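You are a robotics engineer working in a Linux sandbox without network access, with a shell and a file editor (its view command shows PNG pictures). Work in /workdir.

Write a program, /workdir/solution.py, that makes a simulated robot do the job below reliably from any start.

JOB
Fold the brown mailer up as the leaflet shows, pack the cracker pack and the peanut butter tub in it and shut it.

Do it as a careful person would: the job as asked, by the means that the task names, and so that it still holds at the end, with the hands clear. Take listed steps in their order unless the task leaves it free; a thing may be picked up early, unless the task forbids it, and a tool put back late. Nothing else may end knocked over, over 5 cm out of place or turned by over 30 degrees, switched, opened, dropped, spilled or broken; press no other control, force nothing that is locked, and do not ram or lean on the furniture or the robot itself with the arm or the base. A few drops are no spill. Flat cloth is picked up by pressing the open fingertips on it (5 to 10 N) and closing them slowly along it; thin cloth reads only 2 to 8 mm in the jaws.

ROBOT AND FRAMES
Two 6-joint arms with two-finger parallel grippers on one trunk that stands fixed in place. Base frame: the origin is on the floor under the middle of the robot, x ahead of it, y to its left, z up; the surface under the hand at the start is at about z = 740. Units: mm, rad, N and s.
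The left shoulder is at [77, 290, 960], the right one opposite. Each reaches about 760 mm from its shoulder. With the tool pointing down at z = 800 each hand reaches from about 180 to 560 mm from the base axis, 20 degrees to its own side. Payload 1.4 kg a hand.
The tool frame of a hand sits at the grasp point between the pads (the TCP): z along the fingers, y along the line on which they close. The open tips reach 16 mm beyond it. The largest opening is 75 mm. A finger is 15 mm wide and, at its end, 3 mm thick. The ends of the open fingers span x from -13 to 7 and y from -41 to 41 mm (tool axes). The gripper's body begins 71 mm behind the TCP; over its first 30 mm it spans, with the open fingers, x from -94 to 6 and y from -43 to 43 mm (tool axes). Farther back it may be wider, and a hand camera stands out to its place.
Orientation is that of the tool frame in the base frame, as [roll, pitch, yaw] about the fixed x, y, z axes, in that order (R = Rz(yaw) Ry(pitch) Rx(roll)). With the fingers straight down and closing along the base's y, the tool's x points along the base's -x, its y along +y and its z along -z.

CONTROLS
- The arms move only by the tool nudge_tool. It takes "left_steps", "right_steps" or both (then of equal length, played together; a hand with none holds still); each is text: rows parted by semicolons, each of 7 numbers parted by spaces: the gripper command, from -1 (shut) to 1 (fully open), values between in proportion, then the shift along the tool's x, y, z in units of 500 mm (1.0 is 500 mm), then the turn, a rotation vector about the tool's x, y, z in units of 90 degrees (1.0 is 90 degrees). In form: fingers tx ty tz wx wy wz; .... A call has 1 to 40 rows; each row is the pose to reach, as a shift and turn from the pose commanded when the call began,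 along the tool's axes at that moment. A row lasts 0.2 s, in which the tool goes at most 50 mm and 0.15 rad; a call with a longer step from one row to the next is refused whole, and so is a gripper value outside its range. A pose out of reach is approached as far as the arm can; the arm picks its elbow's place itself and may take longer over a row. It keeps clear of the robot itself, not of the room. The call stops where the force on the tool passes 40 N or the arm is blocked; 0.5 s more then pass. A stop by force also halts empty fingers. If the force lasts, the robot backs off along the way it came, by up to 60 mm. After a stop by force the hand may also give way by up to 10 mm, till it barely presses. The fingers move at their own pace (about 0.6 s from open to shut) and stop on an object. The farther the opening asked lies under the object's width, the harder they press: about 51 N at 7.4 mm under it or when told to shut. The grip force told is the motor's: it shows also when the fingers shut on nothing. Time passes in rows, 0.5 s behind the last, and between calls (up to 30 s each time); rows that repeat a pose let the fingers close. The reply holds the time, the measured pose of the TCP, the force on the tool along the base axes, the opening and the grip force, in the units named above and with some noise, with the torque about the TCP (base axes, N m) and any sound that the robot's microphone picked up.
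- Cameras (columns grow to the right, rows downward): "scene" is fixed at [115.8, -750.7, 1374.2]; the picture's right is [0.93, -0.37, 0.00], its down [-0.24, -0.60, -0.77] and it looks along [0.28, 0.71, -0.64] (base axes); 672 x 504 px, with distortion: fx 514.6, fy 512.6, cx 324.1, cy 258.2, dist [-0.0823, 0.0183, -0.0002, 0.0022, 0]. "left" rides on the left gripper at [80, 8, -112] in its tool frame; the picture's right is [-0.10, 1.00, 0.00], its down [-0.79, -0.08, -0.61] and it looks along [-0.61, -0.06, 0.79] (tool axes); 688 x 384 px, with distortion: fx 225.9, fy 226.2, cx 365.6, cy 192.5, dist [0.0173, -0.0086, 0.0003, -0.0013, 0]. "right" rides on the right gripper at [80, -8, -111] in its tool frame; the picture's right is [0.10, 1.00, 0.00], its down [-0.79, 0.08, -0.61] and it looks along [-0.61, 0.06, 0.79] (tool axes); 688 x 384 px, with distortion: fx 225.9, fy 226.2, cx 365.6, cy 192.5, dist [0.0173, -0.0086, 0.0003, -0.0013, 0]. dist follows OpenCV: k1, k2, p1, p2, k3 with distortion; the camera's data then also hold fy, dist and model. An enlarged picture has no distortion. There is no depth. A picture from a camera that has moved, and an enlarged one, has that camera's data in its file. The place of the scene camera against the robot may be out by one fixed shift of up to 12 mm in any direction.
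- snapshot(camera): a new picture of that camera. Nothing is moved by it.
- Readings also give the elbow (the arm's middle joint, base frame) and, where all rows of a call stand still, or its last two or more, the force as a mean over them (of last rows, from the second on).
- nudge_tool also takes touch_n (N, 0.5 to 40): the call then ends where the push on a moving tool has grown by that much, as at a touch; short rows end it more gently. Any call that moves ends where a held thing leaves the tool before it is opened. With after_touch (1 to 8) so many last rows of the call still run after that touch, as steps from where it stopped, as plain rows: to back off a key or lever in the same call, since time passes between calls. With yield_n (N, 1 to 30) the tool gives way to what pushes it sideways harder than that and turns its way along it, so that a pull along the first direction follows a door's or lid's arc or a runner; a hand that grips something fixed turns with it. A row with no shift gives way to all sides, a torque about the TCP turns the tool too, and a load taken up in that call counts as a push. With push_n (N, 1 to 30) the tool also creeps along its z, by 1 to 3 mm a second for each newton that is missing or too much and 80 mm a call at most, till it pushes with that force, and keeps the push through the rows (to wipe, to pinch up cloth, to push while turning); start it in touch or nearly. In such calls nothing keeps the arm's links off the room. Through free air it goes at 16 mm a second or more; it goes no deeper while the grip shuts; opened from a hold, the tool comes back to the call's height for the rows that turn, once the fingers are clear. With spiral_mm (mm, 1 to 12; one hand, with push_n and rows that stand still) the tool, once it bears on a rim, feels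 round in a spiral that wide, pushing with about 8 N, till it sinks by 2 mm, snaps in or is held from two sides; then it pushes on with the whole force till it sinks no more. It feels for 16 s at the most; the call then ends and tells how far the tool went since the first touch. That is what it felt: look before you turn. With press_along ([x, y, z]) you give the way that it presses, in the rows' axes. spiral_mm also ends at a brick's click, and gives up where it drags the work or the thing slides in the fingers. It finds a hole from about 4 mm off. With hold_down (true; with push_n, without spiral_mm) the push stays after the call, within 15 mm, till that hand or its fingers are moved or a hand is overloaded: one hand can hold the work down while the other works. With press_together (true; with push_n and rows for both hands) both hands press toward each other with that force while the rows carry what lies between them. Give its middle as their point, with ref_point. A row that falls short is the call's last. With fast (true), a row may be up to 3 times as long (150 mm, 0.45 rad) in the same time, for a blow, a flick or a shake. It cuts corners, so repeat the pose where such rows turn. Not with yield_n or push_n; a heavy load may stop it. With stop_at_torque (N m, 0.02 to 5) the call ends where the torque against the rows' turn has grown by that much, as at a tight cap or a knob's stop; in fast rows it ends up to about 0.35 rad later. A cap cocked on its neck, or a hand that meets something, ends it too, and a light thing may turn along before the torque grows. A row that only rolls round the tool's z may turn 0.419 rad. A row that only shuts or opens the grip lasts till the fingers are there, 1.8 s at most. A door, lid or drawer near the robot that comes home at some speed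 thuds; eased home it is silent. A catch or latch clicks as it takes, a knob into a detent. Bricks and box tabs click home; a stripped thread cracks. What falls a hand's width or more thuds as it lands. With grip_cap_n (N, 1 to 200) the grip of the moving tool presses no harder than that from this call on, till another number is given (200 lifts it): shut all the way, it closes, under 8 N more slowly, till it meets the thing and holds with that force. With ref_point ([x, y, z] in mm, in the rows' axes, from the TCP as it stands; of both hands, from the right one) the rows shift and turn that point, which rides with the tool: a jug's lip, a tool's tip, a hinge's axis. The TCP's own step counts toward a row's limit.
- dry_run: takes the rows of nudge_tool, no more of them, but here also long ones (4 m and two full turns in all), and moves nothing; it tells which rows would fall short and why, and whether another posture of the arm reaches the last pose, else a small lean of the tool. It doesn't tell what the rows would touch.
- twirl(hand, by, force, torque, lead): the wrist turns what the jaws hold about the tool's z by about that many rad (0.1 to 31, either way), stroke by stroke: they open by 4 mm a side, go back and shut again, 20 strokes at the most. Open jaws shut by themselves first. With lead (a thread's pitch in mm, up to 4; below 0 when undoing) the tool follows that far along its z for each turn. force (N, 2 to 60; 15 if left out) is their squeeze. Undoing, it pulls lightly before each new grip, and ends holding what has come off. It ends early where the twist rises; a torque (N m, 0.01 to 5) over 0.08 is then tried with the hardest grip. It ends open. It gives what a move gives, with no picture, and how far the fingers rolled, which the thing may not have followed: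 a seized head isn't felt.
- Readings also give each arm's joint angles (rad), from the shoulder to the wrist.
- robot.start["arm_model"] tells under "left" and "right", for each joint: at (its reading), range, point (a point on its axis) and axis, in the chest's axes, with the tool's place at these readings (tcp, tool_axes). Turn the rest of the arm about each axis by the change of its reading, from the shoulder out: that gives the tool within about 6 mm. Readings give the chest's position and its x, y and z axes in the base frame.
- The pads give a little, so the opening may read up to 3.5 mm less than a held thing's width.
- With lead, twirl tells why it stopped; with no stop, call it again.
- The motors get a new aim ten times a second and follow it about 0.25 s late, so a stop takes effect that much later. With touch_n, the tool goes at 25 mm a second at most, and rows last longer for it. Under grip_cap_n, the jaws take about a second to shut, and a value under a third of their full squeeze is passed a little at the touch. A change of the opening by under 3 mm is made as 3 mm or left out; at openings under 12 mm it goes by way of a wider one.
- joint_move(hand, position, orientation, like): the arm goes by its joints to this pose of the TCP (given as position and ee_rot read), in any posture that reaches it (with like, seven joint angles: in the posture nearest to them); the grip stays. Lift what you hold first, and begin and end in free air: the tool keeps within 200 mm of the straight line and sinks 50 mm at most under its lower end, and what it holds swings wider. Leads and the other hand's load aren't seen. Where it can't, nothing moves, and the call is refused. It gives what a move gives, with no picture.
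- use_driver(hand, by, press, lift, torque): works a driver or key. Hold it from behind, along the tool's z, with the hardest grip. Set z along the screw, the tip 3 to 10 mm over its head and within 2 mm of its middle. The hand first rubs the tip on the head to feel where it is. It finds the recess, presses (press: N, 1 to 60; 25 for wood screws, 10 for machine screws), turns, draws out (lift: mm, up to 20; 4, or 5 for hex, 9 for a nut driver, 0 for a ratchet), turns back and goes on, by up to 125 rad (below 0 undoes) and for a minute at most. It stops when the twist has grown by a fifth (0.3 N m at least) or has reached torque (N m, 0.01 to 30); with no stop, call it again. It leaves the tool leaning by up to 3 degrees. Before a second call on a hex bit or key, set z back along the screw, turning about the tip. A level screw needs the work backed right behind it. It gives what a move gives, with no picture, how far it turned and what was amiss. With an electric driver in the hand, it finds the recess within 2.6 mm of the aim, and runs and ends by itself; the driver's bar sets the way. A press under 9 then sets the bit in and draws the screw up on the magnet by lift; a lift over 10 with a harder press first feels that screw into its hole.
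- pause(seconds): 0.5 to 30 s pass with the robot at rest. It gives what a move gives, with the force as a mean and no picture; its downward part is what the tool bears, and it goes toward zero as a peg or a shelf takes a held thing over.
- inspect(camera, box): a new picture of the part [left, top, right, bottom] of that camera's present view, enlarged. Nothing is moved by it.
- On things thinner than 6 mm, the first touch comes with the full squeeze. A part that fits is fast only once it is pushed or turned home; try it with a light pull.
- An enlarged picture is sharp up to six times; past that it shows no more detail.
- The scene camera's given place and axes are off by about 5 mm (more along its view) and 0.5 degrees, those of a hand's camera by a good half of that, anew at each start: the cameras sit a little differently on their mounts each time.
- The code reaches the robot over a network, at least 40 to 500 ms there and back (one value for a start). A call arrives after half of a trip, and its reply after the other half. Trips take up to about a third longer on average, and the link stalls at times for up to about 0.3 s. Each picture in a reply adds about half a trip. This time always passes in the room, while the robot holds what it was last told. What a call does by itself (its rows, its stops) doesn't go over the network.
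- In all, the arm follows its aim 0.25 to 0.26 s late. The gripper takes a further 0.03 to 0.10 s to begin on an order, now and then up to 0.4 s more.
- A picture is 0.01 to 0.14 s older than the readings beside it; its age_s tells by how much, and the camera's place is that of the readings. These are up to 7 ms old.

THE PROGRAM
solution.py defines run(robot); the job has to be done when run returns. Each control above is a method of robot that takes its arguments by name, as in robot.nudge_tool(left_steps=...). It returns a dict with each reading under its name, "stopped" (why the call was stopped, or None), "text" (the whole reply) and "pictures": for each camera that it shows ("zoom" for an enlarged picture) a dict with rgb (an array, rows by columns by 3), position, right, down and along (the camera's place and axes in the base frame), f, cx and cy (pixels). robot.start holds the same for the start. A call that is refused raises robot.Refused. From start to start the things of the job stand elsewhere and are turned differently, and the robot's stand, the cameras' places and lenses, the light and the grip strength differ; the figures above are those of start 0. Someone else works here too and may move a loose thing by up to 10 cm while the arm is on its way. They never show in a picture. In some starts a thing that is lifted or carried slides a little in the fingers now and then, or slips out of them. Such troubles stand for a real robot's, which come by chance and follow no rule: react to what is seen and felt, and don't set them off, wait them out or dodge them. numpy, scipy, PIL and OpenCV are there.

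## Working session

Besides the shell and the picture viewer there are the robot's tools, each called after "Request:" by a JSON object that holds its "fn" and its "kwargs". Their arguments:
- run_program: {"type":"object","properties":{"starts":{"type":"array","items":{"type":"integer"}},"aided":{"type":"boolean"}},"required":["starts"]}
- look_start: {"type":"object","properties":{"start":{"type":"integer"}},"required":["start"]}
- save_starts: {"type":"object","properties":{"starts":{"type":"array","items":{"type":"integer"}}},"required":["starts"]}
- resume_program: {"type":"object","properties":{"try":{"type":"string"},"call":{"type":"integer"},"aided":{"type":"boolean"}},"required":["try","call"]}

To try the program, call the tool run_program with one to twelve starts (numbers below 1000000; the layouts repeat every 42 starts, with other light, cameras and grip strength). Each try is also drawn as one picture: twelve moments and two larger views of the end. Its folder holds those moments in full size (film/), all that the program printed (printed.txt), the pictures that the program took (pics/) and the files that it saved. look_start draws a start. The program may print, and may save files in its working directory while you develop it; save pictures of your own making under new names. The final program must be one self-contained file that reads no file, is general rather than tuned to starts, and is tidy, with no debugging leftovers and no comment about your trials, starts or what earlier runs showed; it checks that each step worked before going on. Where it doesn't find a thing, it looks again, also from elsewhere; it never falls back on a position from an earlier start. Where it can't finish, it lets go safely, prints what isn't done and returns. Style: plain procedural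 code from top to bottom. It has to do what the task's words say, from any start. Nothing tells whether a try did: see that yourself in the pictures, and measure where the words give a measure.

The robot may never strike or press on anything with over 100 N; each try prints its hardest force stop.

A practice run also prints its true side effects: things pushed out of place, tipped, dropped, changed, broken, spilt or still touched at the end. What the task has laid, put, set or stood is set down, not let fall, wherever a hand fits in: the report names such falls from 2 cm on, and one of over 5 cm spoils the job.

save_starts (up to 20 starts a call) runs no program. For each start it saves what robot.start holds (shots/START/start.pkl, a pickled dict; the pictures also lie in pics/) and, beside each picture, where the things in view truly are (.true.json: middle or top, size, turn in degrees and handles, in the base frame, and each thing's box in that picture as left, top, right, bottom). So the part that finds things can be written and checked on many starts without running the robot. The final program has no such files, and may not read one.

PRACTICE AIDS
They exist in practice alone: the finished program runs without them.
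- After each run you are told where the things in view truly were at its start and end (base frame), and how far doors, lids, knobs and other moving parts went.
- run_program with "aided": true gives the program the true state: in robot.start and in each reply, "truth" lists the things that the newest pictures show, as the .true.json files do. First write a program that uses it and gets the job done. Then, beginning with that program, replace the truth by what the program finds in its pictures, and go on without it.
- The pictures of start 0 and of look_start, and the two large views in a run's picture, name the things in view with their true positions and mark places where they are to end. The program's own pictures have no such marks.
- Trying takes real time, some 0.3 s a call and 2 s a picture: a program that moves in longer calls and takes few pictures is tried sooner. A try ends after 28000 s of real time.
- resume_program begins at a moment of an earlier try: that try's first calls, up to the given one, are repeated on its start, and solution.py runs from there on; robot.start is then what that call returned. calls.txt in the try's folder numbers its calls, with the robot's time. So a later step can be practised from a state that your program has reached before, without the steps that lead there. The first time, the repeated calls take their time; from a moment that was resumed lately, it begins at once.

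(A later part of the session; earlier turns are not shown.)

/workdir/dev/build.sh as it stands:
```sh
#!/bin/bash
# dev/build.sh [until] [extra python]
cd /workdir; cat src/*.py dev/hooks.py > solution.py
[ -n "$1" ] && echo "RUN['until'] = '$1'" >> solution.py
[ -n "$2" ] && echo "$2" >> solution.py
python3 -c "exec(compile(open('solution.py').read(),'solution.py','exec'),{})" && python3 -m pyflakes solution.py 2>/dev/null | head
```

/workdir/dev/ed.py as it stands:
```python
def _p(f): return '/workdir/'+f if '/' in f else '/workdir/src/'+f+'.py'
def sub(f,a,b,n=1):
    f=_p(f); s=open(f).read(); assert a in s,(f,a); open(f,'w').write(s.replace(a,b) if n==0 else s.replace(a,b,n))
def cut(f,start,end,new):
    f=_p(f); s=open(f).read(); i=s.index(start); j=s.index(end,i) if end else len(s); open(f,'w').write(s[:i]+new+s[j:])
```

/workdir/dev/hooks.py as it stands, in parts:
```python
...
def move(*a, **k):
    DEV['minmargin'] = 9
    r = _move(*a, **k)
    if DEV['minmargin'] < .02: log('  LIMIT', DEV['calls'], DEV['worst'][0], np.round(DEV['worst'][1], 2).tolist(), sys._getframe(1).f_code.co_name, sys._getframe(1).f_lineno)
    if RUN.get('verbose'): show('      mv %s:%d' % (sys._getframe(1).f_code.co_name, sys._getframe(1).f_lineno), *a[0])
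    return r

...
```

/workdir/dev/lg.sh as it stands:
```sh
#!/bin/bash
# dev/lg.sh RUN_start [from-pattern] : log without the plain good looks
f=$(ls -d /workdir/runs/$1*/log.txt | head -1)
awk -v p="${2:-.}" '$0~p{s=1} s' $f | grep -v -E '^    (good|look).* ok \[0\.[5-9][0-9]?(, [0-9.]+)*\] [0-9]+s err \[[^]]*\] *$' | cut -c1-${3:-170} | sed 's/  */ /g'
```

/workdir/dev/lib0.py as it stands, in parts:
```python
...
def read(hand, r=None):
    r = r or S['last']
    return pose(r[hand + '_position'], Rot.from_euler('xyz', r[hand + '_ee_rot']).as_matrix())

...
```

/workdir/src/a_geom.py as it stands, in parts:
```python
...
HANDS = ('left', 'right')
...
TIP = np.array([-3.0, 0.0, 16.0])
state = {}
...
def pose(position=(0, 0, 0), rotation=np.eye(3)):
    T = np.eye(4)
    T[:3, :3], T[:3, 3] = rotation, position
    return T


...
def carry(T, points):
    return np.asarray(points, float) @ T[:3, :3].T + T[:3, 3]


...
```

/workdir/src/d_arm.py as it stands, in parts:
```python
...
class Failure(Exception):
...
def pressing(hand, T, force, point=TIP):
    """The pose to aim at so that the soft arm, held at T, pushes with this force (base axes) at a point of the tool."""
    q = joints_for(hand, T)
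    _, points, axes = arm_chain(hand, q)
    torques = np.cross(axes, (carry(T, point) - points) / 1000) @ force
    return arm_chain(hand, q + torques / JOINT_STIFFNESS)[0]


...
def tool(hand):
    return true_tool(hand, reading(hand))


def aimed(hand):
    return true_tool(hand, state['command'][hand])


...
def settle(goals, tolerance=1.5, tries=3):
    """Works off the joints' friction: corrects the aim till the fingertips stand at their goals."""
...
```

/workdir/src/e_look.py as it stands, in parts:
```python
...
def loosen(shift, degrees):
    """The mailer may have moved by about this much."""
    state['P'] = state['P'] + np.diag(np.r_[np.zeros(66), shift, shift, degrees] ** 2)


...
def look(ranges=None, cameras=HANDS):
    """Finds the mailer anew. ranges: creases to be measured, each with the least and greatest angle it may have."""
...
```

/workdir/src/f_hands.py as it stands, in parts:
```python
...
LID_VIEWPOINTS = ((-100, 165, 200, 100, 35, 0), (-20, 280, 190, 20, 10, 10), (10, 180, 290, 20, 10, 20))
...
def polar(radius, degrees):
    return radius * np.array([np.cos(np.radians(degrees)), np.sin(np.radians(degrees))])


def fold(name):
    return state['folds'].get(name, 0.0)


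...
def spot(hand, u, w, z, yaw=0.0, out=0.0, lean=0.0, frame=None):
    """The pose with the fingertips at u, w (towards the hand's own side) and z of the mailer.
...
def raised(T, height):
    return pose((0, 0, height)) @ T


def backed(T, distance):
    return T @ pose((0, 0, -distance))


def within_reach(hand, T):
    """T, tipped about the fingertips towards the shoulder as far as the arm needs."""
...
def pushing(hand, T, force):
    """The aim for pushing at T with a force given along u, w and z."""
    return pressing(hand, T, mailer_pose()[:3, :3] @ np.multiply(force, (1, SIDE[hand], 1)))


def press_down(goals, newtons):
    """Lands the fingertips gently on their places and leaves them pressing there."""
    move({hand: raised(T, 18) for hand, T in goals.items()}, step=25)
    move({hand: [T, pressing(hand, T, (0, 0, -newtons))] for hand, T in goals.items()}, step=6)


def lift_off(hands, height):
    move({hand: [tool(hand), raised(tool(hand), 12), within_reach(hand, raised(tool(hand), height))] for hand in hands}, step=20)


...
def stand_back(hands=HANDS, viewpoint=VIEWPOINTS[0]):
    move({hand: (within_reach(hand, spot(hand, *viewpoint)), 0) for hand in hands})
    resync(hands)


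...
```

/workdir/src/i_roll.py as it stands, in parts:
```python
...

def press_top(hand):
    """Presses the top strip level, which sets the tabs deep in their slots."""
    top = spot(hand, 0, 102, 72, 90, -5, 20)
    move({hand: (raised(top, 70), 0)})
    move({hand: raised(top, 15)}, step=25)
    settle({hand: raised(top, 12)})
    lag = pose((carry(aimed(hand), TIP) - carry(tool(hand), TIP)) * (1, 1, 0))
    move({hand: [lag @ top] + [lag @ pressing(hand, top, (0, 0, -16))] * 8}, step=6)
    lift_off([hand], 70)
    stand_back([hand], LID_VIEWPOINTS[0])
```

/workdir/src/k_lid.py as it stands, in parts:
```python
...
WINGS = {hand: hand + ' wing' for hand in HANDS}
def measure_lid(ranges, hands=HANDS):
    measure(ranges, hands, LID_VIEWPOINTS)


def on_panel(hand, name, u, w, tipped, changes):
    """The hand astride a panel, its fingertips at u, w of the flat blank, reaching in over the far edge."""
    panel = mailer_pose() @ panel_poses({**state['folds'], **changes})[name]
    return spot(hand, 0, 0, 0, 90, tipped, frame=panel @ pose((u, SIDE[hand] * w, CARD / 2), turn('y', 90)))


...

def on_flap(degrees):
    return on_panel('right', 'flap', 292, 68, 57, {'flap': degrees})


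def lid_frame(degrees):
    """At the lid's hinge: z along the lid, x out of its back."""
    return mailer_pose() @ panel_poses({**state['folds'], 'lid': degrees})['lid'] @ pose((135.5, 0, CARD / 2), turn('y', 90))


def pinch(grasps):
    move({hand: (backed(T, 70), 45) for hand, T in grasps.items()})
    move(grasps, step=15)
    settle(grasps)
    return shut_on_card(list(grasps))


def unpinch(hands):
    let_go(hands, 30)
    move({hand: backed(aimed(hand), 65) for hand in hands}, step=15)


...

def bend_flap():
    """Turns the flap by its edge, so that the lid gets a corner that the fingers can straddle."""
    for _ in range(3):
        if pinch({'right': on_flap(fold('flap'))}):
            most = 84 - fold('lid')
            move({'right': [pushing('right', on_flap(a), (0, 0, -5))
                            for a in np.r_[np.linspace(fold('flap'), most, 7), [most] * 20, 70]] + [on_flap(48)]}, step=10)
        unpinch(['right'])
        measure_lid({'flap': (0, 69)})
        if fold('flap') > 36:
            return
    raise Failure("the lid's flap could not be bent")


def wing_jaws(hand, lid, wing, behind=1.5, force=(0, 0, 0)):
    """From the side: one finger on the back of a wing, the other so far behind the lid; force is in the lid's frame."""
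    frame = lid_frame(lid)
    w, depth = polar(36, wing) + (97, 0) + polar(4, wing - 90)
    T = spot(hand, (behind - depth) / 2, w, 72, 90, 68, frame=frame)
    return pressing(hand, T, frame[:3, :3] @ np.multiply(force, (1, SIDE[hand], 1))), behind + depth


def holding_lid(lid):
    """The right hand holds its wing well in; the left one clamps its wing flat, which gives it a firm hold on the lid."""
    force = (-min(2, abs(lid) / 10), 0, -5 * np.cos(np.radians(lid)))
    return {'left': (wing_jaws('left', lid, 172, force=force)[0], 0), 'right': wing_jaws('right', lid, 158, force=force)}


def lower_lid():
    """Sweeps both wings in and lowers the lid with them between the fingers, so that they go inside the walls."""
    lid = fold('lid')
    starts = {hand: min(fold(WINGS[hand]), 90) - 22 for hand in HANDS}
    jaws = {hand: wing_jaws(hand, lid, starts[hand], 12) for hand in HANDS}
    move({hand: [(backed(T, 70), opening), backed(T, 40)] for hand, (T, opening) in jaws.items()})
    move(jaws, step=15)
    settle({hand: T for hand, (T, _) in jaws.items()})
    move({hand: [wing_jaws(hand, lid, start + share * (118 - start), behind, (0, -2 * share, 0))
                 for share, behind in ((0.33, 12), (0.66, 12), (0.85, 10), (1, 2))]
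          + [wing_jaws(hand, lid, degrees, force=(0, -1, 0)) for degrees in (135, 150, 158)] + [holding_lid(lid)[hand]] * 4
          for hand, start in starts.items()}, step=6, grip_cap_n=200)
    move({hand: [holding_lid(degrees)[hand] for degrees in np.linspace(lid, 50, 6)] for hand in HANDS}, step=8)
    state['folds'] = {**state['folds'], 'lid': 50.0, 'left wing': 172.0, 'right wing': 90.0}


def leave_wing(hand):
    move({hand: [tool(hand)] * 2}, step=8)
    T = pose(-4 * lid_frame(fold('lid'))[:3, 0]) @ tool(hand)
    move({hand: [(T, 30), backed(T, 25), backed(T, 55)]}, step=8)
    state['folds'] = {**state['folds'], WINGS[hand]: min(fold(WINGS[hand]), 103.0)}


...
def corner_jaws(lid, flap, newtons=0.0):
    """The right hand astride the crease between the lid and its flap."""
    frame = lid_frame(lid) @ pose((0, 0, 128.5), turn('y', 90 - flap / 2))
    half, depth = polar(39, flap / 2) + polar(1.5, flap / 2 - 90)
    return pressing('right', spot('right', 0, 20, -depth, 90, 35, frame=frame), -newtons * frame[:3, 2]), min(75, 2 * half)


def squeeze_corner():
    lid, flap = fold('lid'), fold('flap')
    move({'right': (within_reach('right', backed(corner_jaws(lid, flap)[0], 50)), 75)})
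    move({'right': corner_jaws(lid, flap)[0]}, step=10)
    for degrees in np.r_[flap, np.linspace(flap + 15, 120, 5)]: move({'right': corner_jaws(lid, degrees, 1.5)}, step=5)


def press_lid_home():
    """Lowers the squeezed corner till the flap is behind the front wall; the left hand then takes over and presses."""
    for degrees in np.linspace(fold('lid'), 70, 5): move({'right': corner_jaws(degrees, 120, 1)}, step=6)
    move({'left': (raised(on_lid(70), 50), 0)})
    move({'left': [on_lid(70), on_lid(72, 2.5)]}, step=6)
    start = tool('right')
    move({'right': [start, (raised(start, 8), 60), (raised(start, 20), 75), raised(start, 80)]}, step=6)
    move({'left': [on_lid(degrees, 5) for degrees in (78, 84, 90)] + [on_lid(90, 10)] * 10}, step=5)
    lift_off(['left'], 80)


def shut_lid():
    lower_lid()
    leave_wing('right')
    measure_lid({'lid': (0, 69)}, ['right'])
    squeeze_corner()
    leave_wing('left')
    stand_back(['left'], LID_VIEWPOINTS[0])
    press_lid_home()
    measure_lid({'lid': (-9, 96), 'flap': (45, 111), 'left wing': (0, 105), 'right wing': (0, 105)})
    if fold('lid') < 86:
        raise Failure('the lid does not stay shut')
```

```bash
cd /workdir; python3 - <<'E'
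exec(open('/workdir/dev/ed.py').read())
cut('k_lid','def on_flap(','def lid_frame(','''def on_flap(flap, lid):
    return on_panel('right', 'flap', 302, 48, 40, {'flap': flap, 'lid': lid})


''')
cut('k_lid','def bend_flap():','def wing_jaws(','''def bend_flap():
    """Turns the flap far in by its edge. To spare the wrist, the lid is leant back meanwhile and the tray held down."""
    for attempt in range(3):
        if fold('flap') > 58:
            return
        start, most = (fold('flap'), fold('lid')), (122, -40)
        press_top('left')
        if pinch({'right': on_flap(*start)}):
            there = [pushing('right', on_flap(*angles), (0, 0, -4)) for angles in np.linspace(start, most, 10)]
            back = [on_flap(*angles) for angles in np.linspace(most, (62, 12), 6)]
            move({'right': there + there[-1:] * (18 + 10 * attempt) + back + [on_flap(66, 2)]}, step=12)
        unpinch(['right'])
        lift_off(['left'], 70)
        measure_lid({'lid': (-21, 21), 'flap': (0, 84)})
    raise Failure("the lid's flap could not be bent")


''')
cut('k_lid','def holding_lid(','def leave_wing(','''def lower_lid():
    """Sweeps both wings well in and lowers the lid with them between the fingers, so that they go inside the walls."""
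    lid = fold('lid')
    starts = {hand: min(fold(WINGS[hand]), 90) - 22 for hand in HANDS}
    jaws = {hand: wing_jaws(hand, lid, starts[hand], 12) for hand in HANDS}
    move({hand: [(backed(T, 70), opening), backed(T, 40)] for hand, (T, opening) in jaws.items()})
    move(jaws, step=15)
    settle({hand: T for hand, (T, _) in jaws.items()})
    move({hand: [wing_jaws(hand, lid, start + share * (118 - start), behind, (0, -2 * share, 0))
                 for share, behind in ((0.33, 12), (0.66, 12), (0.85, 10), (1, 2))]
          + [wing_jaws(hand, lid, degrees, force=(0, -1, 0)) for degrees in (135, 150, 162, 162)]
          for hand, start in starts.items()}, step=6)
    loosen(4, 2)
    look({name: (30, 171) for name in WINGS.values()})
    move({hand: [wing_jaws(hand, degrees, 162, force=(-min(2, abs(degrees) / 10), 0, -5 * np.cos(np.radians(degrees))))
                 for degrees in np.linspace(lid, 52, 6)] for hand in HANDS}, step=8)
    state['folds'] = {**state['folds'], 'lid': 50.0}


''')
sub('k_lid',"min(fold(WINGS[hand]), 103.0)","min(fold(WINGS[hand]), 90.0)")
sub('k_lid',"corner_jaws(lid, degrees, 1.5)}","corner_jaws(lid, degrees, 0.7)}")
sub('k_lid',"np.linspace(flap + 15, 120, 5)","np.linspace(flap + 15, 120, 4)")
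sub('k_lid',"""    stand_back(['left'], LID_VIEWPOINTS[0])
    press_lid_home()""","""    measure_lid({'lid': (30, 75), 'flap': (45, 135)}, ['left'])
    press_lid_home()""")
cut('i_roll','def press_top(',None,'''def press_top(hand):
    """Leaves the fingertips pressing on the top strip, which levels it and sets the tabs deep in their slots."""
    top = spot(hand, -15, 102, 72, 90, -5, 20)
    move({hand: (raised(top, 70), 0)})
    move({hand: raised(top, 15)}, step=25)
    settle({hand: raised(top, 12)})
    lag = pose((carry(aimed(hand), TIP) - carry(tool(hand), TIP)) * (1, 1, 0))
    move({hand: [lag @ top] + [lag @ pressing(hand, top, (0, 0, -16))] * 8}, step=6)
''')
E
dev/build.sh "" "RUN['verbose']=1"
```

```text
(no output)
```

Request:
{"fn": "resume_program", "kwargs": {"try": "075_start18", "call": 319, "aided": true}}

```text
start 18: the program ran to its end; ended at 822 s after 60 calls; force stops 0; side effects: none; picture: runs/077_start18/film.png
truly, at the start (base frame, mm): brown mailer middle [443.0, 67.0, 741.0], turned -51.0 degrees; cracker pack middle [488.0, -254.0, 749.0], turned 137.0 degrees; brown mailer inside top [446.0, 69.0, 743.0], turned -51.0 degrees; peanut butter tub middle [482.0, 360.0, 752.0], turned -60.0 degrees; brown mailer front wall middle [364.0, 3.0, 741.0], turned to 0.0 degrees (shut 90.0, open 0.0); brown mailer left front ear middle [280.0, 109.0, 741.0], turned to -0.0 degrees (shut 90.0, open 0.0); brown mailer left wall top middle [329.0, 207.0, 741.0], turned to 0.0 degrees (shut 90.0, open 0.0); brown mailer right front ear middle [450.0, -101.0, 741.0], turned to -0.0 degrees (shut 90.0, open 0.0); brown mailer left outer wall middle [353.0, 178.0, 741.0], turned to 0.0 degrees (shut 90.0,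 open 0.0); brown mailer left inner wall middle [306.0, 237.0, 741.0], turned to 0.0 degrees (shut 90.0, open 0.0); brown mailer left back ear middle [435.0, 234.0, 741.0], turned to 0.0 degrees (shut 90.0, open 0.0); brown mailer right outer wall middle [532.0, -45.0, 741.0], turned to 0.0 degrees (shut 90.0, open 0.0); brown mailer right wall top middle [556.0, -74.0, 741.0], turned to 0.0 degrees (shut 90.0, open 0.0); brown mailer back wall middle [521.0, 130.0, 741.0], turned to -0.0 degrees (shut 90.0, open 0.0); brown mailer right inner wall middle [580.0, -103.0, 741.0], turned to 0.0 degrees (shut 90.0, open 0.0); brown mailer left lid wing middle [522.0, 289.0, 741.0], turned to 0.0 degrees (shut 90.0, open 0.0)
truly, at the end (base frame, mm): brown mailer middle [389.0, 39.0, 741.0], turned -86.0 degrees; cracker pack middle [385.0, 14.0, 752.0], turned -86.0 degrees; peanut butter tub middle [379.0, 102.0, 755.0], turned -55.0 degrees; brown mailer left lid wing middle [377.0, 134.0, 826.0], turned to 94.6 degrees (shut 90.0, open 0.0); brown mailer left wall top middle [381.0, 144.0, 811.0], turned to 88.9 degrees (shut 90.0, open 0.0); brown mailer left outer wall middle [380.0, 148.0, 776.0], turned to 89.6 degrees (shut 90.0, open 0.0); brown mailer left inner wall middle [381.0, 140.0, 777.0], turned to 90.5 degrees (shut 90.0, open 0.0); brown mailer tuck flap middle [317.0, 34.0, 872.0], turned to 54.0 degrees (shut 90.0, open 0.0); brown mailer right lid wing middle [392.0, -58.0, 826.0], turned to 88.4 degrees (shut 90.0, open 0.0); brown mailer right wall top middle [397.0, -66.0, 811.0], turned to 86.3 degrees (shut 90.0, open 0.0); brown mailer lid middle [400.0, 40.0, 847.0], turned to 55.0 degrees (shut 90.0, open 0.0); brown mailer right outer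 wall middle [397.0, -69.0, 776.0], turned to 89.6 degrees (shut 90.0, open 0.0); brown mailer right inner wall middle [397.0, -62.0, 777.0], turned to 93.1 degrees (shut 90.0, open 0.0); brown mailer front wall middle [323.0, 34.0, 776.0], turned to 91.1 degrees (shut 90.0, open 0.0); brown mailer back wall middle [454.0, 45.0, 776.0], turned to 91.1 degrees (shut 90.0, open 0.0); orange t-shirt middle [415.0, -678.0, 768.0], its own corners (two of the hem, then the upper outer ends) [[417.0, -634.0, 742.0], [405.0, -704.0, 741.0], [481.0, -655.0, 751.0], [445.0, -604.0, 741.0]], the middle of its top edge [449.0, -622.0, 754.0], 19% lying open
truly, parts that move: brown mailer front wall turns from 90 (shut) to 0 (open) degrees: 0 at the start, 0 to 91.1 on the way, 91.1 at the end; brown mailer left front ear turns from 90 (shut) to 0 (open) degrees: -0 at the start, -0 to 89.6 on the way, 89.6 at the end; brown mailer left wall top turns from 90 (shut) to 0 (open) degrees: 0 at the start, 0 to 89.6 on the way, 88.9 at the end; brown mailer right front ear turns from 90 (shut) to 0 (open) degrees: -0 at the start, -0 to 89.6 on the way, 89.6 at the end; brown mailer left outer wall turns from 90 (shut) to 0 (open) degrees: 0 at the start, 0 to 89.8 on the way, 89.6 at the end; brown mailer left inner wall turns from 90 (shut) to 0 (open) degrees: 0 at the start, 0 to 99 on the way, 90.5 at the end; brown mailer left back ear turns from 90 (shut) to 0 (open) degrees: 0 at the start, 0 to 89.6 on the way, 89.6 at the end; brown mailer right outer wall turns from 90 (shut) to 0 (open) degrees: 0 at the start, 0 to 89.7 on the way, 89.6 at the end
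Not done: the lid does not stay shut
```

```bash
cd /workdir; dev/lg.sh 077_start18 . 200 | grep -v withdraw | sed 's/[lr][ti]=[0-9]*([0-9]*)!!//g'
```

```text
RESUMED /workdir/runs/075_start18/mark_319.pkl
 mv press_top:1278 c320 box [375 7 -4] l[-14.9 102.8 142. ] 0.0/46N
 mv press_top:1279 c321 box [375 7 -4] l[-13.7 100.8 88.3] 0.0/46N
 mv settle:586 c322 box [375 7 -4] l[-14.8 102.1 84.9] 0.0/46N
 mv press_top:1282 c323 box [375 7 -4] lt=88 l[-20.4 102.1 67.8] 0.0/46N
 press_top left c323 box [375 7 -4] 
 mv pinch:1504 c324 box [375 7 -4] li=92 r[ 77.9 94.6 289.2] 45.4/0N
 mv pinch:1505 c325 box [375 7 -4] r[ 75.1 48.4 241.3] 45.4/0N
 mv settle:586 c326 box [375 7 -4] r[ 75.8 47.4 237.8] 45.4/0N
 mv shut_on_card:844 c327 box [375 7 -4] T=-2 r[ 76.6 47.3 233. ] 2.0/60N
 pinch -> True c327 box [375 7 -4] 
 REACH 329 bend_flap right hand out of reach, approached as far as the arm can: row 5 (row 5: the arm would meet the other arm; short by 4.0 mm and 0.0 rad)
 mv bend_flap:1540 c329 box [375 7 -4] B=87 L=-20 T=104 lt=89 r[ 92.6 48.8 195. ] 2.0/60N
 mv let_go:850 c330 box [375 7 -4] r[ 92.6 48.6 195. ] 2.0/60N
 mv let_go:851 c331 box [375 7 -4] L=-16 T=85 r[ 91.7 49.2 196.2] 30.1/0N
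 mv unpinch:1512 c332 box [375 7 -4] B=90 L=-8 T=75 r[ 41.2 87.1 205.4] 30.1/0N
 mv lift_off:840 c333 box [375 7 -4] li=90 l[-21.7 104.7 135. ] 0.0/46N
 mv stand_back:855 c334 box [375 7 -4] T=68 l[-99.3 164.8 198.8] 0.0/46N r[-103.1 165.9 197.5] 0.0/43N
 look c337 lr ok [0.81] 2s err [-5.5 -0.7 0. ] L=-8(-10) T=68(68)    
== bend_flap t=733 c337 box [375 7 -4] F=90 B=90 L=-10 T=68 lfe=90 lbe=90 lo=90 lt=89 li=90 lw=63 rfe=90 rbe=90 ro=90 rt=87 ri=93 rw=61
 LIMIT 338 left [-0.1, 0.88, 1.14, 1.66, 0.44, -1.98] lower_lid 1560
 mv lower_lid:1560 c338 box [375 7 -4] l[ 76.9 164.9 154.4] 32.2/0N r[ 78.3 166.3 153.7] 32.0/0N
 mv lower_lid:1561 c339 box [375 7 -4] l[ 74.8 128.2 139.1] 32.2/0N r[ 76.2 128.5 139.8] 32.0/0N
 mv settle:586 c340 box [375 7 -4] l[ 74.3 127.7 139. ] 32.2/0N r[ 75.6 128.4 141.6] 32.0/0N
 mv settle:586 c341 box [375 7 -4] l[ 75.4 127. 141.6] 32.2/0N
 mv lower_lid:1563 c342 box [376 17 -4] lw=159 rw=129 l[ 72.5 72.1 142. ] 16.2/1N r[ 75.5 74.2 141.5] 16.9/2N
 look c344 lr ok [0.8] 3s err [-4.5 -1. 0.3] L=-5(-11)!!     lw=162(159) rw=133(129)
 mv lower_lid:1569 c345 box [367 24 -3] L=47 rw=140 l[ 9.2 71.8 101.1] 16.4/2N r[ 14.3 73.3 100.8] 16.9/3N
 lower_lid c345 box [367 24 -3] 
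 mv leave_wing:1575 c346 box [367 24 -3] r[ 15.2 74. 101.4] 16.7/3N
 mv leave_wing:1577 c347 box [365 24 -4] rw=88 r[ -5.8 123.4 112.8] 29.9/0N
 leave_wing right c347 box [365 24 -4] 
 mv stand_back:855 c348 box [365 23 -4] r[-100.8 164.6 199. ] 0.0/41N
 look c349 r ok [0.73] 0s err [-5.7 -0.3 -0.4] L=48(46)     lw=162(158)
 mv squeeze_corner:1596 c350 box [365 23 -3] L=46 r[-21.5 51.4 179.3] 74.9/0N
 mv squeeze_corner:1597 c351 box [365 23 -3] r[-29. 20.2 141.8] 74.9/0N
 mv squeeze_corner:1598 c352 box [364 23 -4] T=71 r[-28.6 19.9 141.7] 67.0/0N
 mv squeeze_corner:1598 c353 box [364 23 -4] L=49 T=82 r[-28. 19.4 135.5] 61.2/0N
 mv squeeze_corner:1598 c354 box [364 23 -4] T=85 r[-29.2 18.6 135.8] 55.4/1N
 mv squeeze_corner:1598 c355 box [366 23 -3] L=52 T=96 r[-27.3 19. 130. ] 48.6/1N
 mv squeeze_corner:1598 c356 box [371 24 -2] L=54 T=107 r[-22.2 18.8 126.5] 41.0/2N
 squeeze_corner c356 box [371 24 -2] 
 mv leave_wing:1575 c357 box [371 24 -2] l[20.7 68. 96.1] 16.4/1N
 mv leave_wing:1577 c358 box [374 25 -1] T=104 lw=95 l[ 0. 116.5 106.9] 30.2/0N
 leave_wing left c358 box [374 25 -1] 
 mv stand_back:855 c359 box [374 25 -1] l[-101.4 165. 198.7] 0.0/46N
 look c360 l ok [0.82] 1s err [-7. -3.7 -0.7] L=57(54) T=100(103)    
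 mv press_lid_home:1603 c361 box [387 24 1] L=61 T=100 r[-23.6 18.2 115.3] 41.0/1N
 mv press_lid_home:1603 c362 box [391 26 1] r[-22.9 15.4 114.6] 41.2/2N
 mv press_lid_home:1603 c363 box [392 27 1] r[-22.8 14.5 114.4] 41.0/2N
 mv press_lid_home:1603 c364 box [395 28 1] r[-21.9 11.6 113.8] 41.0/1N
 mv press_lid_home:1603 c365 box [400 31 1] r[-19.7 8.4 113.6] 41.2/2N
 mv press_lid_home:1604 c366 box [400 31 1] l[-12.4 59.9 152. ] 0.0/46N
 mv press_lid_home:1605 c367 box [400 31 1] l[ 13.9 52.9 115.1] 0.0/46N
 mv press_lid_home:1607 c368 box [400 33 3] L=68 T=67 r[-19.6 9. 191. ] 74.9/0N
 mv press_lid_home:1608 c369 box [390 39 4] F=91 L=87 T=51 l[-15.6 64.7 74.7] 0.0/46N
 mv lift_off:840 c370 box [389 39 4] L=55 T=54 l[-15.4 66.2 151.7] 0.0/46N
 press_lid_home c370 box [389 39 4] 
 mv stand_back:855 c371 box [389 39 4] l[-97.8 165.3 199.5] 0.0/45N r[-100.4 165. 196.6] 0.0/42N
 look c373 lr ok [0.52, 0.68] 5s err [-4.4 -2.1 0.3] L=58(55) T=49(54)     lw=105(95)!! rw=97(88)!!
>> Not done: the lid does not stay shut
 mv let_go:850 c374 box [389 39 4] l[-98.5 160.6 199.6] 0.0/45N r[-135.4 167.6 196.8] 0.0/42N
 mv let_go:851 c375 box [389 39 4] l[-98.5 160.5 199.6] 36.0/0N r[-135.6 167.4 196.7] 36.0/0N
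```

```bash
cd /workdir; python3 - <<'E'
exec(open('/workdir/dev/ed.py').read())
sub('k_lid',"        press_top('left')\n","        hold = spot('left', -15, 102, 72, 90, 22, 15)\n        move({'left': (raised(hold, 70), 0)})\n        press_down({'left': hold}, 14)\n")
sub('i_roll','''    """Leaves the fingertips pressing on the top strip, which levels it and sets the tabs deep in their slots."""
    top = spot(hand, -15,''','''    """Presses the top strip level, which sets the tabs deep in their slots."""
    top = spot(hand, 0,''')
open('src/i_roll.py','a').write("    lift_off([hand], 70)\n")
sub('k_lid',"    half, depth = polar(39, flap / 2)","    half, depth = polar(np.interp(flap, (70, 120), (39, 33)), flap / 2)")
cut('k_lid','def squeeze_corner():','def press_lid_home(','''def squeeze_corner():
    lid, flap = fold('lid'), fold('flap')
    move({'right': (within_reach('right', backed(corner_jaws(lid, flap)[0], 50)), 75)})
    move({'right': corner_jaws(lid, flap)[0]}, step=10)
    move({'right': [corner_jaws(lid, degrees, 0.7) for degrees in np.r_[flap, np.linspace(flap + 15, 122, 4), 122]]}, step=5)


''')
sub('k_lid',"corner_jaws(degrees, 120, 1)","corner_jaws(degrees, 122, 1)")
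sub('k_lid',"np.linspace(fold('lid'), 70, 5)","np.linspace(fold('lid'), 70, 4)")
E
dev/build.sh "" "RUN['verbose']=1"
```

```text
(no output)
```

Request:
{"fn": "resume_program", "kwargs": {"try": "075_start18", "call": 319, "aided": true}}

```text
start 18: the program ran to its end; ended at 816 s after 56 calls; force stops 0; side effects: none; picture: runs/078_start18/film.png
truly, at the start (base frame, mm): brown mailer middle [443.0, 67.0, 741.0], turned -51.0 degrees; cracker pack middle [488.0, -254.0, 749.0], turned 137.0 degrees; brown mailer inside top [446.0, 69.0, 743.0], turned -51.0 degrees; peanut butter tub middle [482.0, 360.0, 752.0], turned -60.0 degrees; brown mailer front wall middle [364.0, 3.0, 741.0], turned to 0.0 degrees (shut 90.0, open 0.0); brown mailer left front ear middle [280.0, 109.0, 741.0], turned to -0.0 degrees (shut 90.0, open 0.0); brown mailer left wall top middle [329.0, 207.0, 741.0], turned to 0.0 degrees (shut 90.0, open 0.0); brown mailer right front ear middle [450.0, -101.0, 741.0], turned to -0.0 degrees (shut 90.0, open 0.0); brown mailer left outer wall middle [353.0, 178.0, 741.0], turned to 0.0 degrees (shut 90.0, open 0.0); brown mailer left inner wall middle [306.0, 237.0, 741.0], turned to 0.0 degrees (shut 90.0, open 0.0); brown mailer left back ear middle [435.0, 234.0, 741.0], turned to 0.0 degrees (shut 90.0, open 0.0); brown mailer right outer wall middle [532.0, -45.0, 741.0], turned to 0.0 degrees (shut 90.0, open 0.0); brown mailer right wall top middle [556.0, -74.0, 741.0], turned to 0.0 degrees (shut 90.0, open 0.0); brown mailer back wall middle [521.0, 130.0, 741.0], turned to -0.0 degrees (shut 90.0, open 0.0); brown mailer right inner wall middle [580.0, -103.0, 741.0], turned to 0.0 degrees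 (shut 90.0, open 0.0); brown mailer left lid wing middle [522.0, 289.0, 741.0], turned to 0.0 degrees (shut 90.0, open 0.0)
truly, at the end (base frame, mm): brown mailer middle [386.0, -6.0, 741.0], turned -92.0 degrees; cracker pack middle [383.0, -30.0, 752.0], turned -92.0 degrees; brown mailer inside top [390.0, -6.0, 743.0], turned -92.0 degrees; peanut butter tub middle [388.0, 53.0, 755.0], turned -61.0 degrees; brown mailer right wall top middle [382.0, -111.0, 811.0], turned to 86.5 degrees (shut 90.0, open 0.0); brown mailer right lid wing middle [378.0, -100.0, 826.0], turned to 94.4 degrees (shut 90.0, open 0.0); brown mailer left lid wing middle [386.0, 92.0, 826.0], turned to 88.4 degrees (shut 90.0, open 0.0); brown mailer left wall top middle [390.0, 99.0, 811.0], turned to 86.0 degrees (shut 90.0, open 0.0); brown mailer right outer wall middle [382.0, -114.0, 776.0], turned to 89.6 degrees (shut 90.0, open 0.0); brown mailer right inner wall middle [382.0, -107.0, 777.0], turned to 92.9 degrees (shut 90.0, open 0.0); brown mailer left outer wall middle [390.0, 103.0, 776.0], turned to 89.6 degrees (shut 90.0, open 0.0); brown mailer left inner wall middle [390.0, 96.0, 777.0], turned to 93.3 degrees (shut 90.0, open 0.0); brown mailer tuck flap middle [315.0, -3.0, 872.0], turned to 55.3 degrees (shut 90.0, open 0.0); brown mailer lid middle [397.0, -6.0, 847.0], turned to 54.6 degrees (shut 90.0, open 0.0); brown mailer front wall middle [320.0, -3.0, 776.0], turned to 91.1 degrees (shut 90.0, open 0.0); brown mailer back wall middle [452.0, -8.0, 776.0], turned to 91.1 degrees (shut 90.0, open 0.0)
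truly, parts that move: brown mailer front wall turns from 90 (shut) to 0 (open) degrees: 0 at the start, 0 to 91.1 on the way, 91.1 at the end; brown mailer left front ear turns from 90 (shut) to 0 (open) degrees: -0 at the start, -0 to 89.6 on the way, 89.6 at the end; brown mailer left wall top turns from 90 (shut) to 0 (open) degrees: 0 at the start, 0 to 86.1 on the way, 86 at the end; brown mailer right front ear turns from 90 (shut) to 0 (open) degrees: -0 at the start, -0 to 89.6 on the way, 89.6 at the end; brown mailer left outer wall turns from 90 (shut) to 0 (open) degrees: 0 at the start, 0 to 89.7 on the way, 89.6 at the end; brown mailer left inner wall turns from 90 (shut) to 0 (open) degrees: 0 at the start, 0 to 93.3 on the way, 93.3 at the end; brown mailer left back ear turns from 90 (shut) to 0 (open) degrees: 0 at the start, 0 to 89.6 on the way, 89.6 at the end; brown mailer right outer wall turns from 90 (shut) to 0 (open) degrees: 0 at the start, 0 to 89.6 on the way, 89.6 at the end
Not done: the lid does not stay shut
```

```bash
cd /workdir; dev/lg.sh 078_start18 . 200 | grep -v -E "withdraw|settle|let_go" | sed 's/[lr][ti]=[0-9]*([0-9]*)!!//g'
```

```text
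RESUMED /workdir/runs/075_start18/mark_319.pkl
 mv bend_flap:1538 c320 box [375 7 -4] l[-17.6 102.3 141.3] 0.0/46N
 mv press_down:835 c321 box [375 7 -4] l[-14.8 100.8 91.4] 0.0/46N
 mv press_down:836 c322 box [375 7 -4] l[-20.1 105.4 68.6] 0.0/46N
 mv pinch:1505 c323 box [375 7 -4] r[ 78.9 95.5 289.4] 45.4/0N
 mv pinch:1506 c324 box [375 7 -4] r[ 76.1 48. 239.3] 45.4/0N
 mv shut_on_card:844 c328 box [375 7 -4] T=-2 r[ 77.3 47.2 239.3] 2.0/60N
 pinch -> True c328 box [375 7 -4] 
 mv bend_flap:1543 c330 box [375 6 -4] B=91 T=68 r[ 31.9 49.6 214.8] 2.0/60N
 mv unpinch:1513 c333 box [375 6 -4] r[-14.2 90. 235.5] 30.1/0N
 mv lift_off:840 c334 box [375 6 -4] l[-21.7 104.2 135.2] 0.0/46N
 mv stand_back:855 c335 box [375 6 -4] l[-100.4 165. 198.2] 0.0/46N r[-101.7 164.7 198.2] 0.0/46N
 look c337 lr ok [0.82] 2s err [-5.7 0.3 -0.2] L=2(-1) T=66(68)    
== bend_flap t=734 c337 box [375 6 -4] F=90 B=91 T=68 lfe=90 lbe=90 lo=90 lt=86 li=93 lw=63 rfe=90 rbe=90 ro=90 rt=87 ri=93 rw=61
 LIMIT 338 left [-0.12, 0.69, 1.45, 1.42, 0.42, -2.05] lower_lid 1563
 mv lower_lid:1563 c338 box [375 6 -4] l[ 61.9 165. 154.7] 32.2/0N r[ 64.6 166.1 158.4] 32.0/0N
 mv lower_lid:1564 c339 box [375 6 -4] l[ 62.5 127.5 139.7] 32.2/0N r[ 62.8 129. 142.7] 32.0/0N
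 mv lower_lid:1566 c343 box [378 -1 -5] lw=130 rw=157 l[ 63.7 75.7 141.3] 16.4/2N r[ 63.7 71.3 142.4] 17.3/1N
 look c345 lr ok [0.77] 3s err [-5.5 -1. 0.7] L=4(-0)     lw=132(131) rw=163(163)
 mv lower_lid:1572 c346 box [370 -10 -7] L=48 lw=134 rw=160 l[ 13.8 75.3 100. ] 16.4/3N r[ 12.6 72. 103.2] 14.9/2N
 lower_lid c346 box [370 -10 -7] 
 mv leave_wing:1578 c347 box [369 -10 -7] r[ 13. 72.4 104. ] 14.8/1N
 mv leave_wing:1580 c348 box [367 -12 -8] L=47 T=66 rw=95 r[ -6.9 121.1 115.6] 29.9/0N
 leave_wing right c348 box [367 -12 -8] 
 mv stand_back:855 c349 box [366 -12 -7] lw=132 r[-100.8 164.4 198.6] 0.0/46N
 look c350 r ok [0.75] 0s err [-5. 2.4 -0.8] L=49(47)    
 mv squeeze_corner:1599 c351 box [366 -13 -7] r[-25.7 53.3 177. ] 75.1/0N
 mv squeeze_corner:1600 c352 box [366 -13 -7] r[-30.4 20.5 140.9] 75.1/0N
 mv squeeze_corner:1601 c353 box [369 -15 -7] L=53 T=113 lw=127 r[-24.4 20.6 129. ] 34.2/1N
 squeeze_corner c353 box [369 -15 -7] 
 mv leave_wing:1578 c354 box [369 -15 -6] l[17.9 84.7 96.6] 16.4/2N
 mv leave_wing:1580 c355 box [371 -16 -7] T=111 lw=88 l[ -4.6 133.2 108.9] 30.4/0N
 leave_wing left c355 box [371 -16 -7] 
 mv stand_back:855 c356 box [371 -16 -7] l[-100.8 165. 198.2] 0.0/46N
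 look c357 l ok [0.83] 1s err [-6.9 -2.1 0.2] L=56(54) T=108(110)     lw=92(88)
 mv press_lid_home:1606 c358 box [381 -17 -5] L=58 T=107 r[-25.1 14.3 121.9] 34.2/2N
 mv press_lid_home:1606 c359 box [383 -17 -4] L=61 T=104 r[-27.5 14.7 117.5] 34.2/1N
 mv press_lid_home:1606 c360 box [389 -15 -4] r[-24.5 12.1 117.2] 34.2/2N
 mv press_lid_home:1606 c361 box [393 -14 -5] r[-22.8 8.9 116.6] 34.4/3N
 mv press_lid_home:1607 c362 box [393 -14 -5] l[-12.5 60.4 152.8] 0.0/46N
 mv press_lid_home:1608 c363 box [393 -14 -5] l[ 10.1 52.6 115. ] 0.0/46N
 mv press_lid_home:1610 c364 box [394 -13 -4] L=66 T=69 r[-24.1 9.1 192.4] 75.1/0N
 mv press_lid_home:1611 c365 box [387 -6 -3] F=91 L=87 T=54 l[-14.8 63. 74. ] 0.0/46N
 mv lift_off:840 c366 box [386 -6 -2] L=55 T=55 l[-15.4 64.3 151. ] 0.0/46N
 press_lid_home c366 box [386 -6 -2] 
 mv stand_back:855 c367 box [386 -6 -2] l[-98.6 163.9 199.4] 0.0/46N r[-99.6 165.4 198.7] 0.0/46N
 look c369 lr ok [0.7] 3s err [-5.7 -2.1 -0.7] L=58(55) T=52(55)     lw=104(88)!! rw=103(94)!!
>> Not done: the lid does not stay shut
```

```bash
cd /workdir && ls && wc -l src/*.py && cat src/z_run.py && cat src/k_lid.py
```

```text
dev
pics
runs
shots
solution.py
src
start0
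   60 src/a_geom.py
  141 src/b_model.py
  164 src/c_vision.py
  221 src/d_arm.py
  182 src/e_look.py
   98 src/f_hands.py
   69 src/g_survey.py
  232 src/h_walls.py
  116 src/i_roll.py
  190 src/j_goods.py
  152 src/k_lid.py
   44 src/z_run.py
 1669 total


# ---------------------------------------------------------------- the job

def withdraw():
    """Lets go of whatever card is held and takes both hands clear."""
    let_go(HANDS, 36)
    for hand in HANDS:
        move({hand: backed(aimed(hand), 60)}, step=15)
    for hand in HANDS:
        move({hand: spot(hand, 300, 330, 190, 30, frame=ON_TABLE)})


def run(robot):
    begin(robot)
    try:
        find_blank()
        survey((20, 130, 110, 80, 15, 0))
        places = {name: clear_away(name) for name in GOODS}
        square_blank()
        for hand in HANDS:
            fold_back_ear(hand)
        make_room_in_front()
        fold_front_wall()
        for hand in HANDS:
            fold_front_ear(hand)
        hold_back_wall()
        roll_side('right')
        change_holder()
        roll_side('left')
        leave_side_wall('right')
        measure()
        for name, place in places.items():
            pack_good(name, place)
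        measure_lid({'lid': (-9, 9)})
        press_top('left')
        press_top('right')
        bend_wings()
        bend_flap()
        shut_lid()
        print('The mailer is folded, packed and shut.')
    except (Failure, robot.Refused) as reason:
        print('Not done:', reason)
    withdraw()


# ---------------------------------------------------------------- the lid

WINGS = {hand: hand + ' wing' for hand in HANDS}


def measure_lid(ranges, hands=HANDS):
    measure(ranges, hands, LID_VIEWPOINTS)


def on_panel(hand, name, u, w, tipped, changes):
    """The hand astride a panel, its fingertips at u, w of the flat blank, reaching in over the far edge."""
    panel = mailer_pose() @ panel_poses({**state['folds'], **changes})[name]
    return spot(hand, 0, 0, 0, 90, tipped, frame=panel @ pose((u, SIDE[hand] * w, CARD / 2), turn('y', 90)))


def on_wing(hand, degrees):
    return on_panel(hand, WINGS[hand], 205, 128, 48, {WINGS[hand]: degrees})


def on_flap(flap, lid):
    return on_panel('right', 'flap', 302, 48, 40, {'flap': flap, 'lid': lid})


def lid_frame(degrees):
    """At the lid's hinge: z along the lid, x out of its back."""
    return mailer_pose() @ panel_poses({**state['folds'], 'lid': degrees})['lid'] @ pose((135.5, 0, CARD / 2), turn('y', 90))


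def pinch(grasps):
    move({hand: (backed(T, 70), 45) for hand, T in grasps.items()})
    move(grasps, step=15)
    settle(grasps)
    return shut_on_card(list(grasps))


def unpinch(hands):
    let_go(hands, 30)
    move({hand: backed(aimed(hand), 65) for hand in hands}, step=15)


def bend_wings():
    """Turns each wing far in by its edge, while the other hand steadies the lid, so that a finger gets a hold on its back."""
    for attempt in range(3):
        if min(fold(name) for name in WINGS.values()) > 56:
            return
        if pinch({hand: on_wing(hand, fold(WINGS[hand])) for hand in HANDS}):
            for hand in HANDS:
                angles = np.r_[np.linspace(fold(WINGS[hand]), 124, 9), [124] * (18 + 10 * attempt), 105, 85, 65, 46]
                move({hand: [on_wing(hand, degrees) for degrees in angles]}, step=12)
            move({hand: on_wing(hand, 62) for hand in HANDS}, step=12)
        unpinch(HANDS)
        measure_lid({'flap': (fold('flap') - 12, fold('flap') + 6), **{name: (0, 84) for name in WINGS.values()}})
    raise Failure("the lid's wings could not be bent")


def bend_flap():
    """Turns the flap far in by its edge. To spare the wrist, the lid is leant back meanwhile and the tray held down."""
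    for attempt in range(3):
        if fold('flap') > 58:
            return
        start, most = (fold('flap'), fold('lid')), (122, -40)
        hold = spot('left', -15, 102, 72, 90, 22, 15)
        move({'left': (raised(hold, 70), 0)})
        press_down({'left': hold}, 14)
        if pinch({'right': on_flap(*start)}):
            there = [pushing('right', on_flap(*angles), (0, 0, -4)) for angles in np.linspace(start, most, 10)]
            back = [on_flap(*angles) for angles in np.linspace(most, (62, 12), 6)]
            move({'right': there + there[-1:] * (18 + 10 * attempt) + back + [on_flap(66, 2)]}, step=12)
        unpinch(['right'])
        lift_off(['left'], 70)
        measure_lid({'lid': (-21, 21), 'flap': (0, 84)})
    raise Failure("the lid's flap could not be bent")


def wing_jaws(hand, lid, wing, behind=1.5, force=(0, 0, 0)):
    """From the side: one finger on the back of a wing, the other so far behind the lid; force is in the lid's frame."""
    frame = lid_frame(lid)
    w, depth = polar(36, wing) + (97, 0) + polar(4, wing - 90)
    T = spot(hand, (behind - depth) / 2, w, 72, 90, 68, frame=frame)
    return pressing(hand, T, frame[:3, :3] @ np.multiply(force, (1, SIDE[hand], 1))), behind + depth


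def lower_lid():
    """Sweeps both wings well in and lowers the lid with them between the fingers, so that they go inside the walls."""
    lid = fold('lid')
    starts = {hand: min(fold(WINGS[hand]), 90) - 22 for hand in HANDS}
    jaws = {hand: wing_jaws(hand, lid, starts[hand], 12) for hand in HANDS}
    move({hand: [(backed(T, 70), opening), backed(T, 40)] for hand, (T, opening) in jaws.items()})
    move(jaws, step=15)
    settle({hand: T for hand, (T, _) in jaws.items()})
    move({hand: [wing_jaws(hand, lid, start + share * (118 - start), behind, (0, -2 * share, 0))
                 for share, behind in ((0.33, 12), (0.66, 12), (0.85, 10), (1, 2))]
          + [wing_jaws(hand, lid, degrees, force=(0, -1, 0)) for degrees in (135, 150, 162, 162)]
          for hand, start in starts.items()}, step=6)
    loosen(4, 2)
    look({name: (30, 171) for name in WINGS.values()})
    move({hand: [wing_jaws(hand, degrees, 162, force=(-min(2, abs(degrees) / 10), 0, -5 * np.cos(np.radians(degrees))))
                 for degrees in np.linspace(lid, 52, 6)] for hand in HANDS}, step=8)
    state['folds'] = {**state['folds'], 'lid': 50.0}


def leave_wing(hand):
    move({hand: [tool(hand)] * 2}, step=8)
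    T = pose(-4 * lid_frame(fold('lid'))[:3, 0]) @ tool(hand)
    move({hand: [(T, 30), backed(T, 25), backed(T, 55)]}, step=8)
    state['folds'] = {**state['folds'], WINGS[hand]: min(fold(WINGS[hand]), 90.0)}


def on_lid(degrees, newtons=0.0):
    """The left hand's fingertips on the back of the lid."""
    place = carry(inverse(mailer_pose()) @ lid_frame(degrees), (1.5, 60, 85))
    return pushing('left', spot('left', *place, 20, 25, 10), (0, 0, -newtons))


def corner_jaws(lid, flap, newtons=0.0):
    """The right hand astride the crease between the lid and its flap."""
    frame = lid_frame(lid) @ pose((0, 0, 128.5), turn('y', 90 - flap / 2))
    half, depth = polar(np.interp(flap, (70, 120), (39, 33)), flap / 2) + polar(1.5, flap / 2 - 90)
    return pressing('right', spot('right', 0, 20, -depth, 90, 35, frame=frame), -newtons * frame[:3, 2]), min(75, 2 * half)


def squeeze_corner():
    lid, flap = fold('lid'), fold('flap')
    move({'right': (within_reach('right', backed(corner_jaws(lid, flap)[0], 50)), 75)})
    move({'right': corner_jaws(lid, flap)[0]}, step=10)
    move({'right': [corner_jaws(lid, degrees, 0.7) for degrees in np.r_[flap, np.linspace(flap + 15, 122, 4), 122]]}, step=5)


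def press_lid_home():
    """Lowers the squeezed corner till the flap is behind the front wall; the left hand then takes over and presses."""
    for degrees in np.linspace(fold('lid'), 70, 4): move({'right': corner_jaws(degrees, 122, 1)}, step=6)
    move({'left': (raised(on_lid(70), 50), 0)})
    move({'left': [on_lid(70), on_lid(72, 2.5)]}, step=6)
    start = tool('right')
    move({'right': [start, (raised(start, 8), 60), (raised(start, 20), 75), raised(start, 80)]}, step=6)
    move({'left': [on_lid(degrees, 5) for degrees in (78, 84, 90)] + [on_lid(90, 10)] * 10}, step=5)
    lift_off(['left'], 80)


def shut_lid():
    lower_lid()
    leave_wing('right')
    measure_lid({'lid': (0, 69)}, ['right'])
    squeeze_corner()
    leave_wing('left')
    measure_lid({'lid': (30, 75), 'flap': (45, 135)}, ['left'])
    press_lid_home()
    measure_lid({'lid': (-9, 96), 'flap': (45, 111), 'left wing': (0, 105), 'right wing': (0, 105)})
    if fold('lid') < 86:
        raise Failure('the lid does not stay shut')
```

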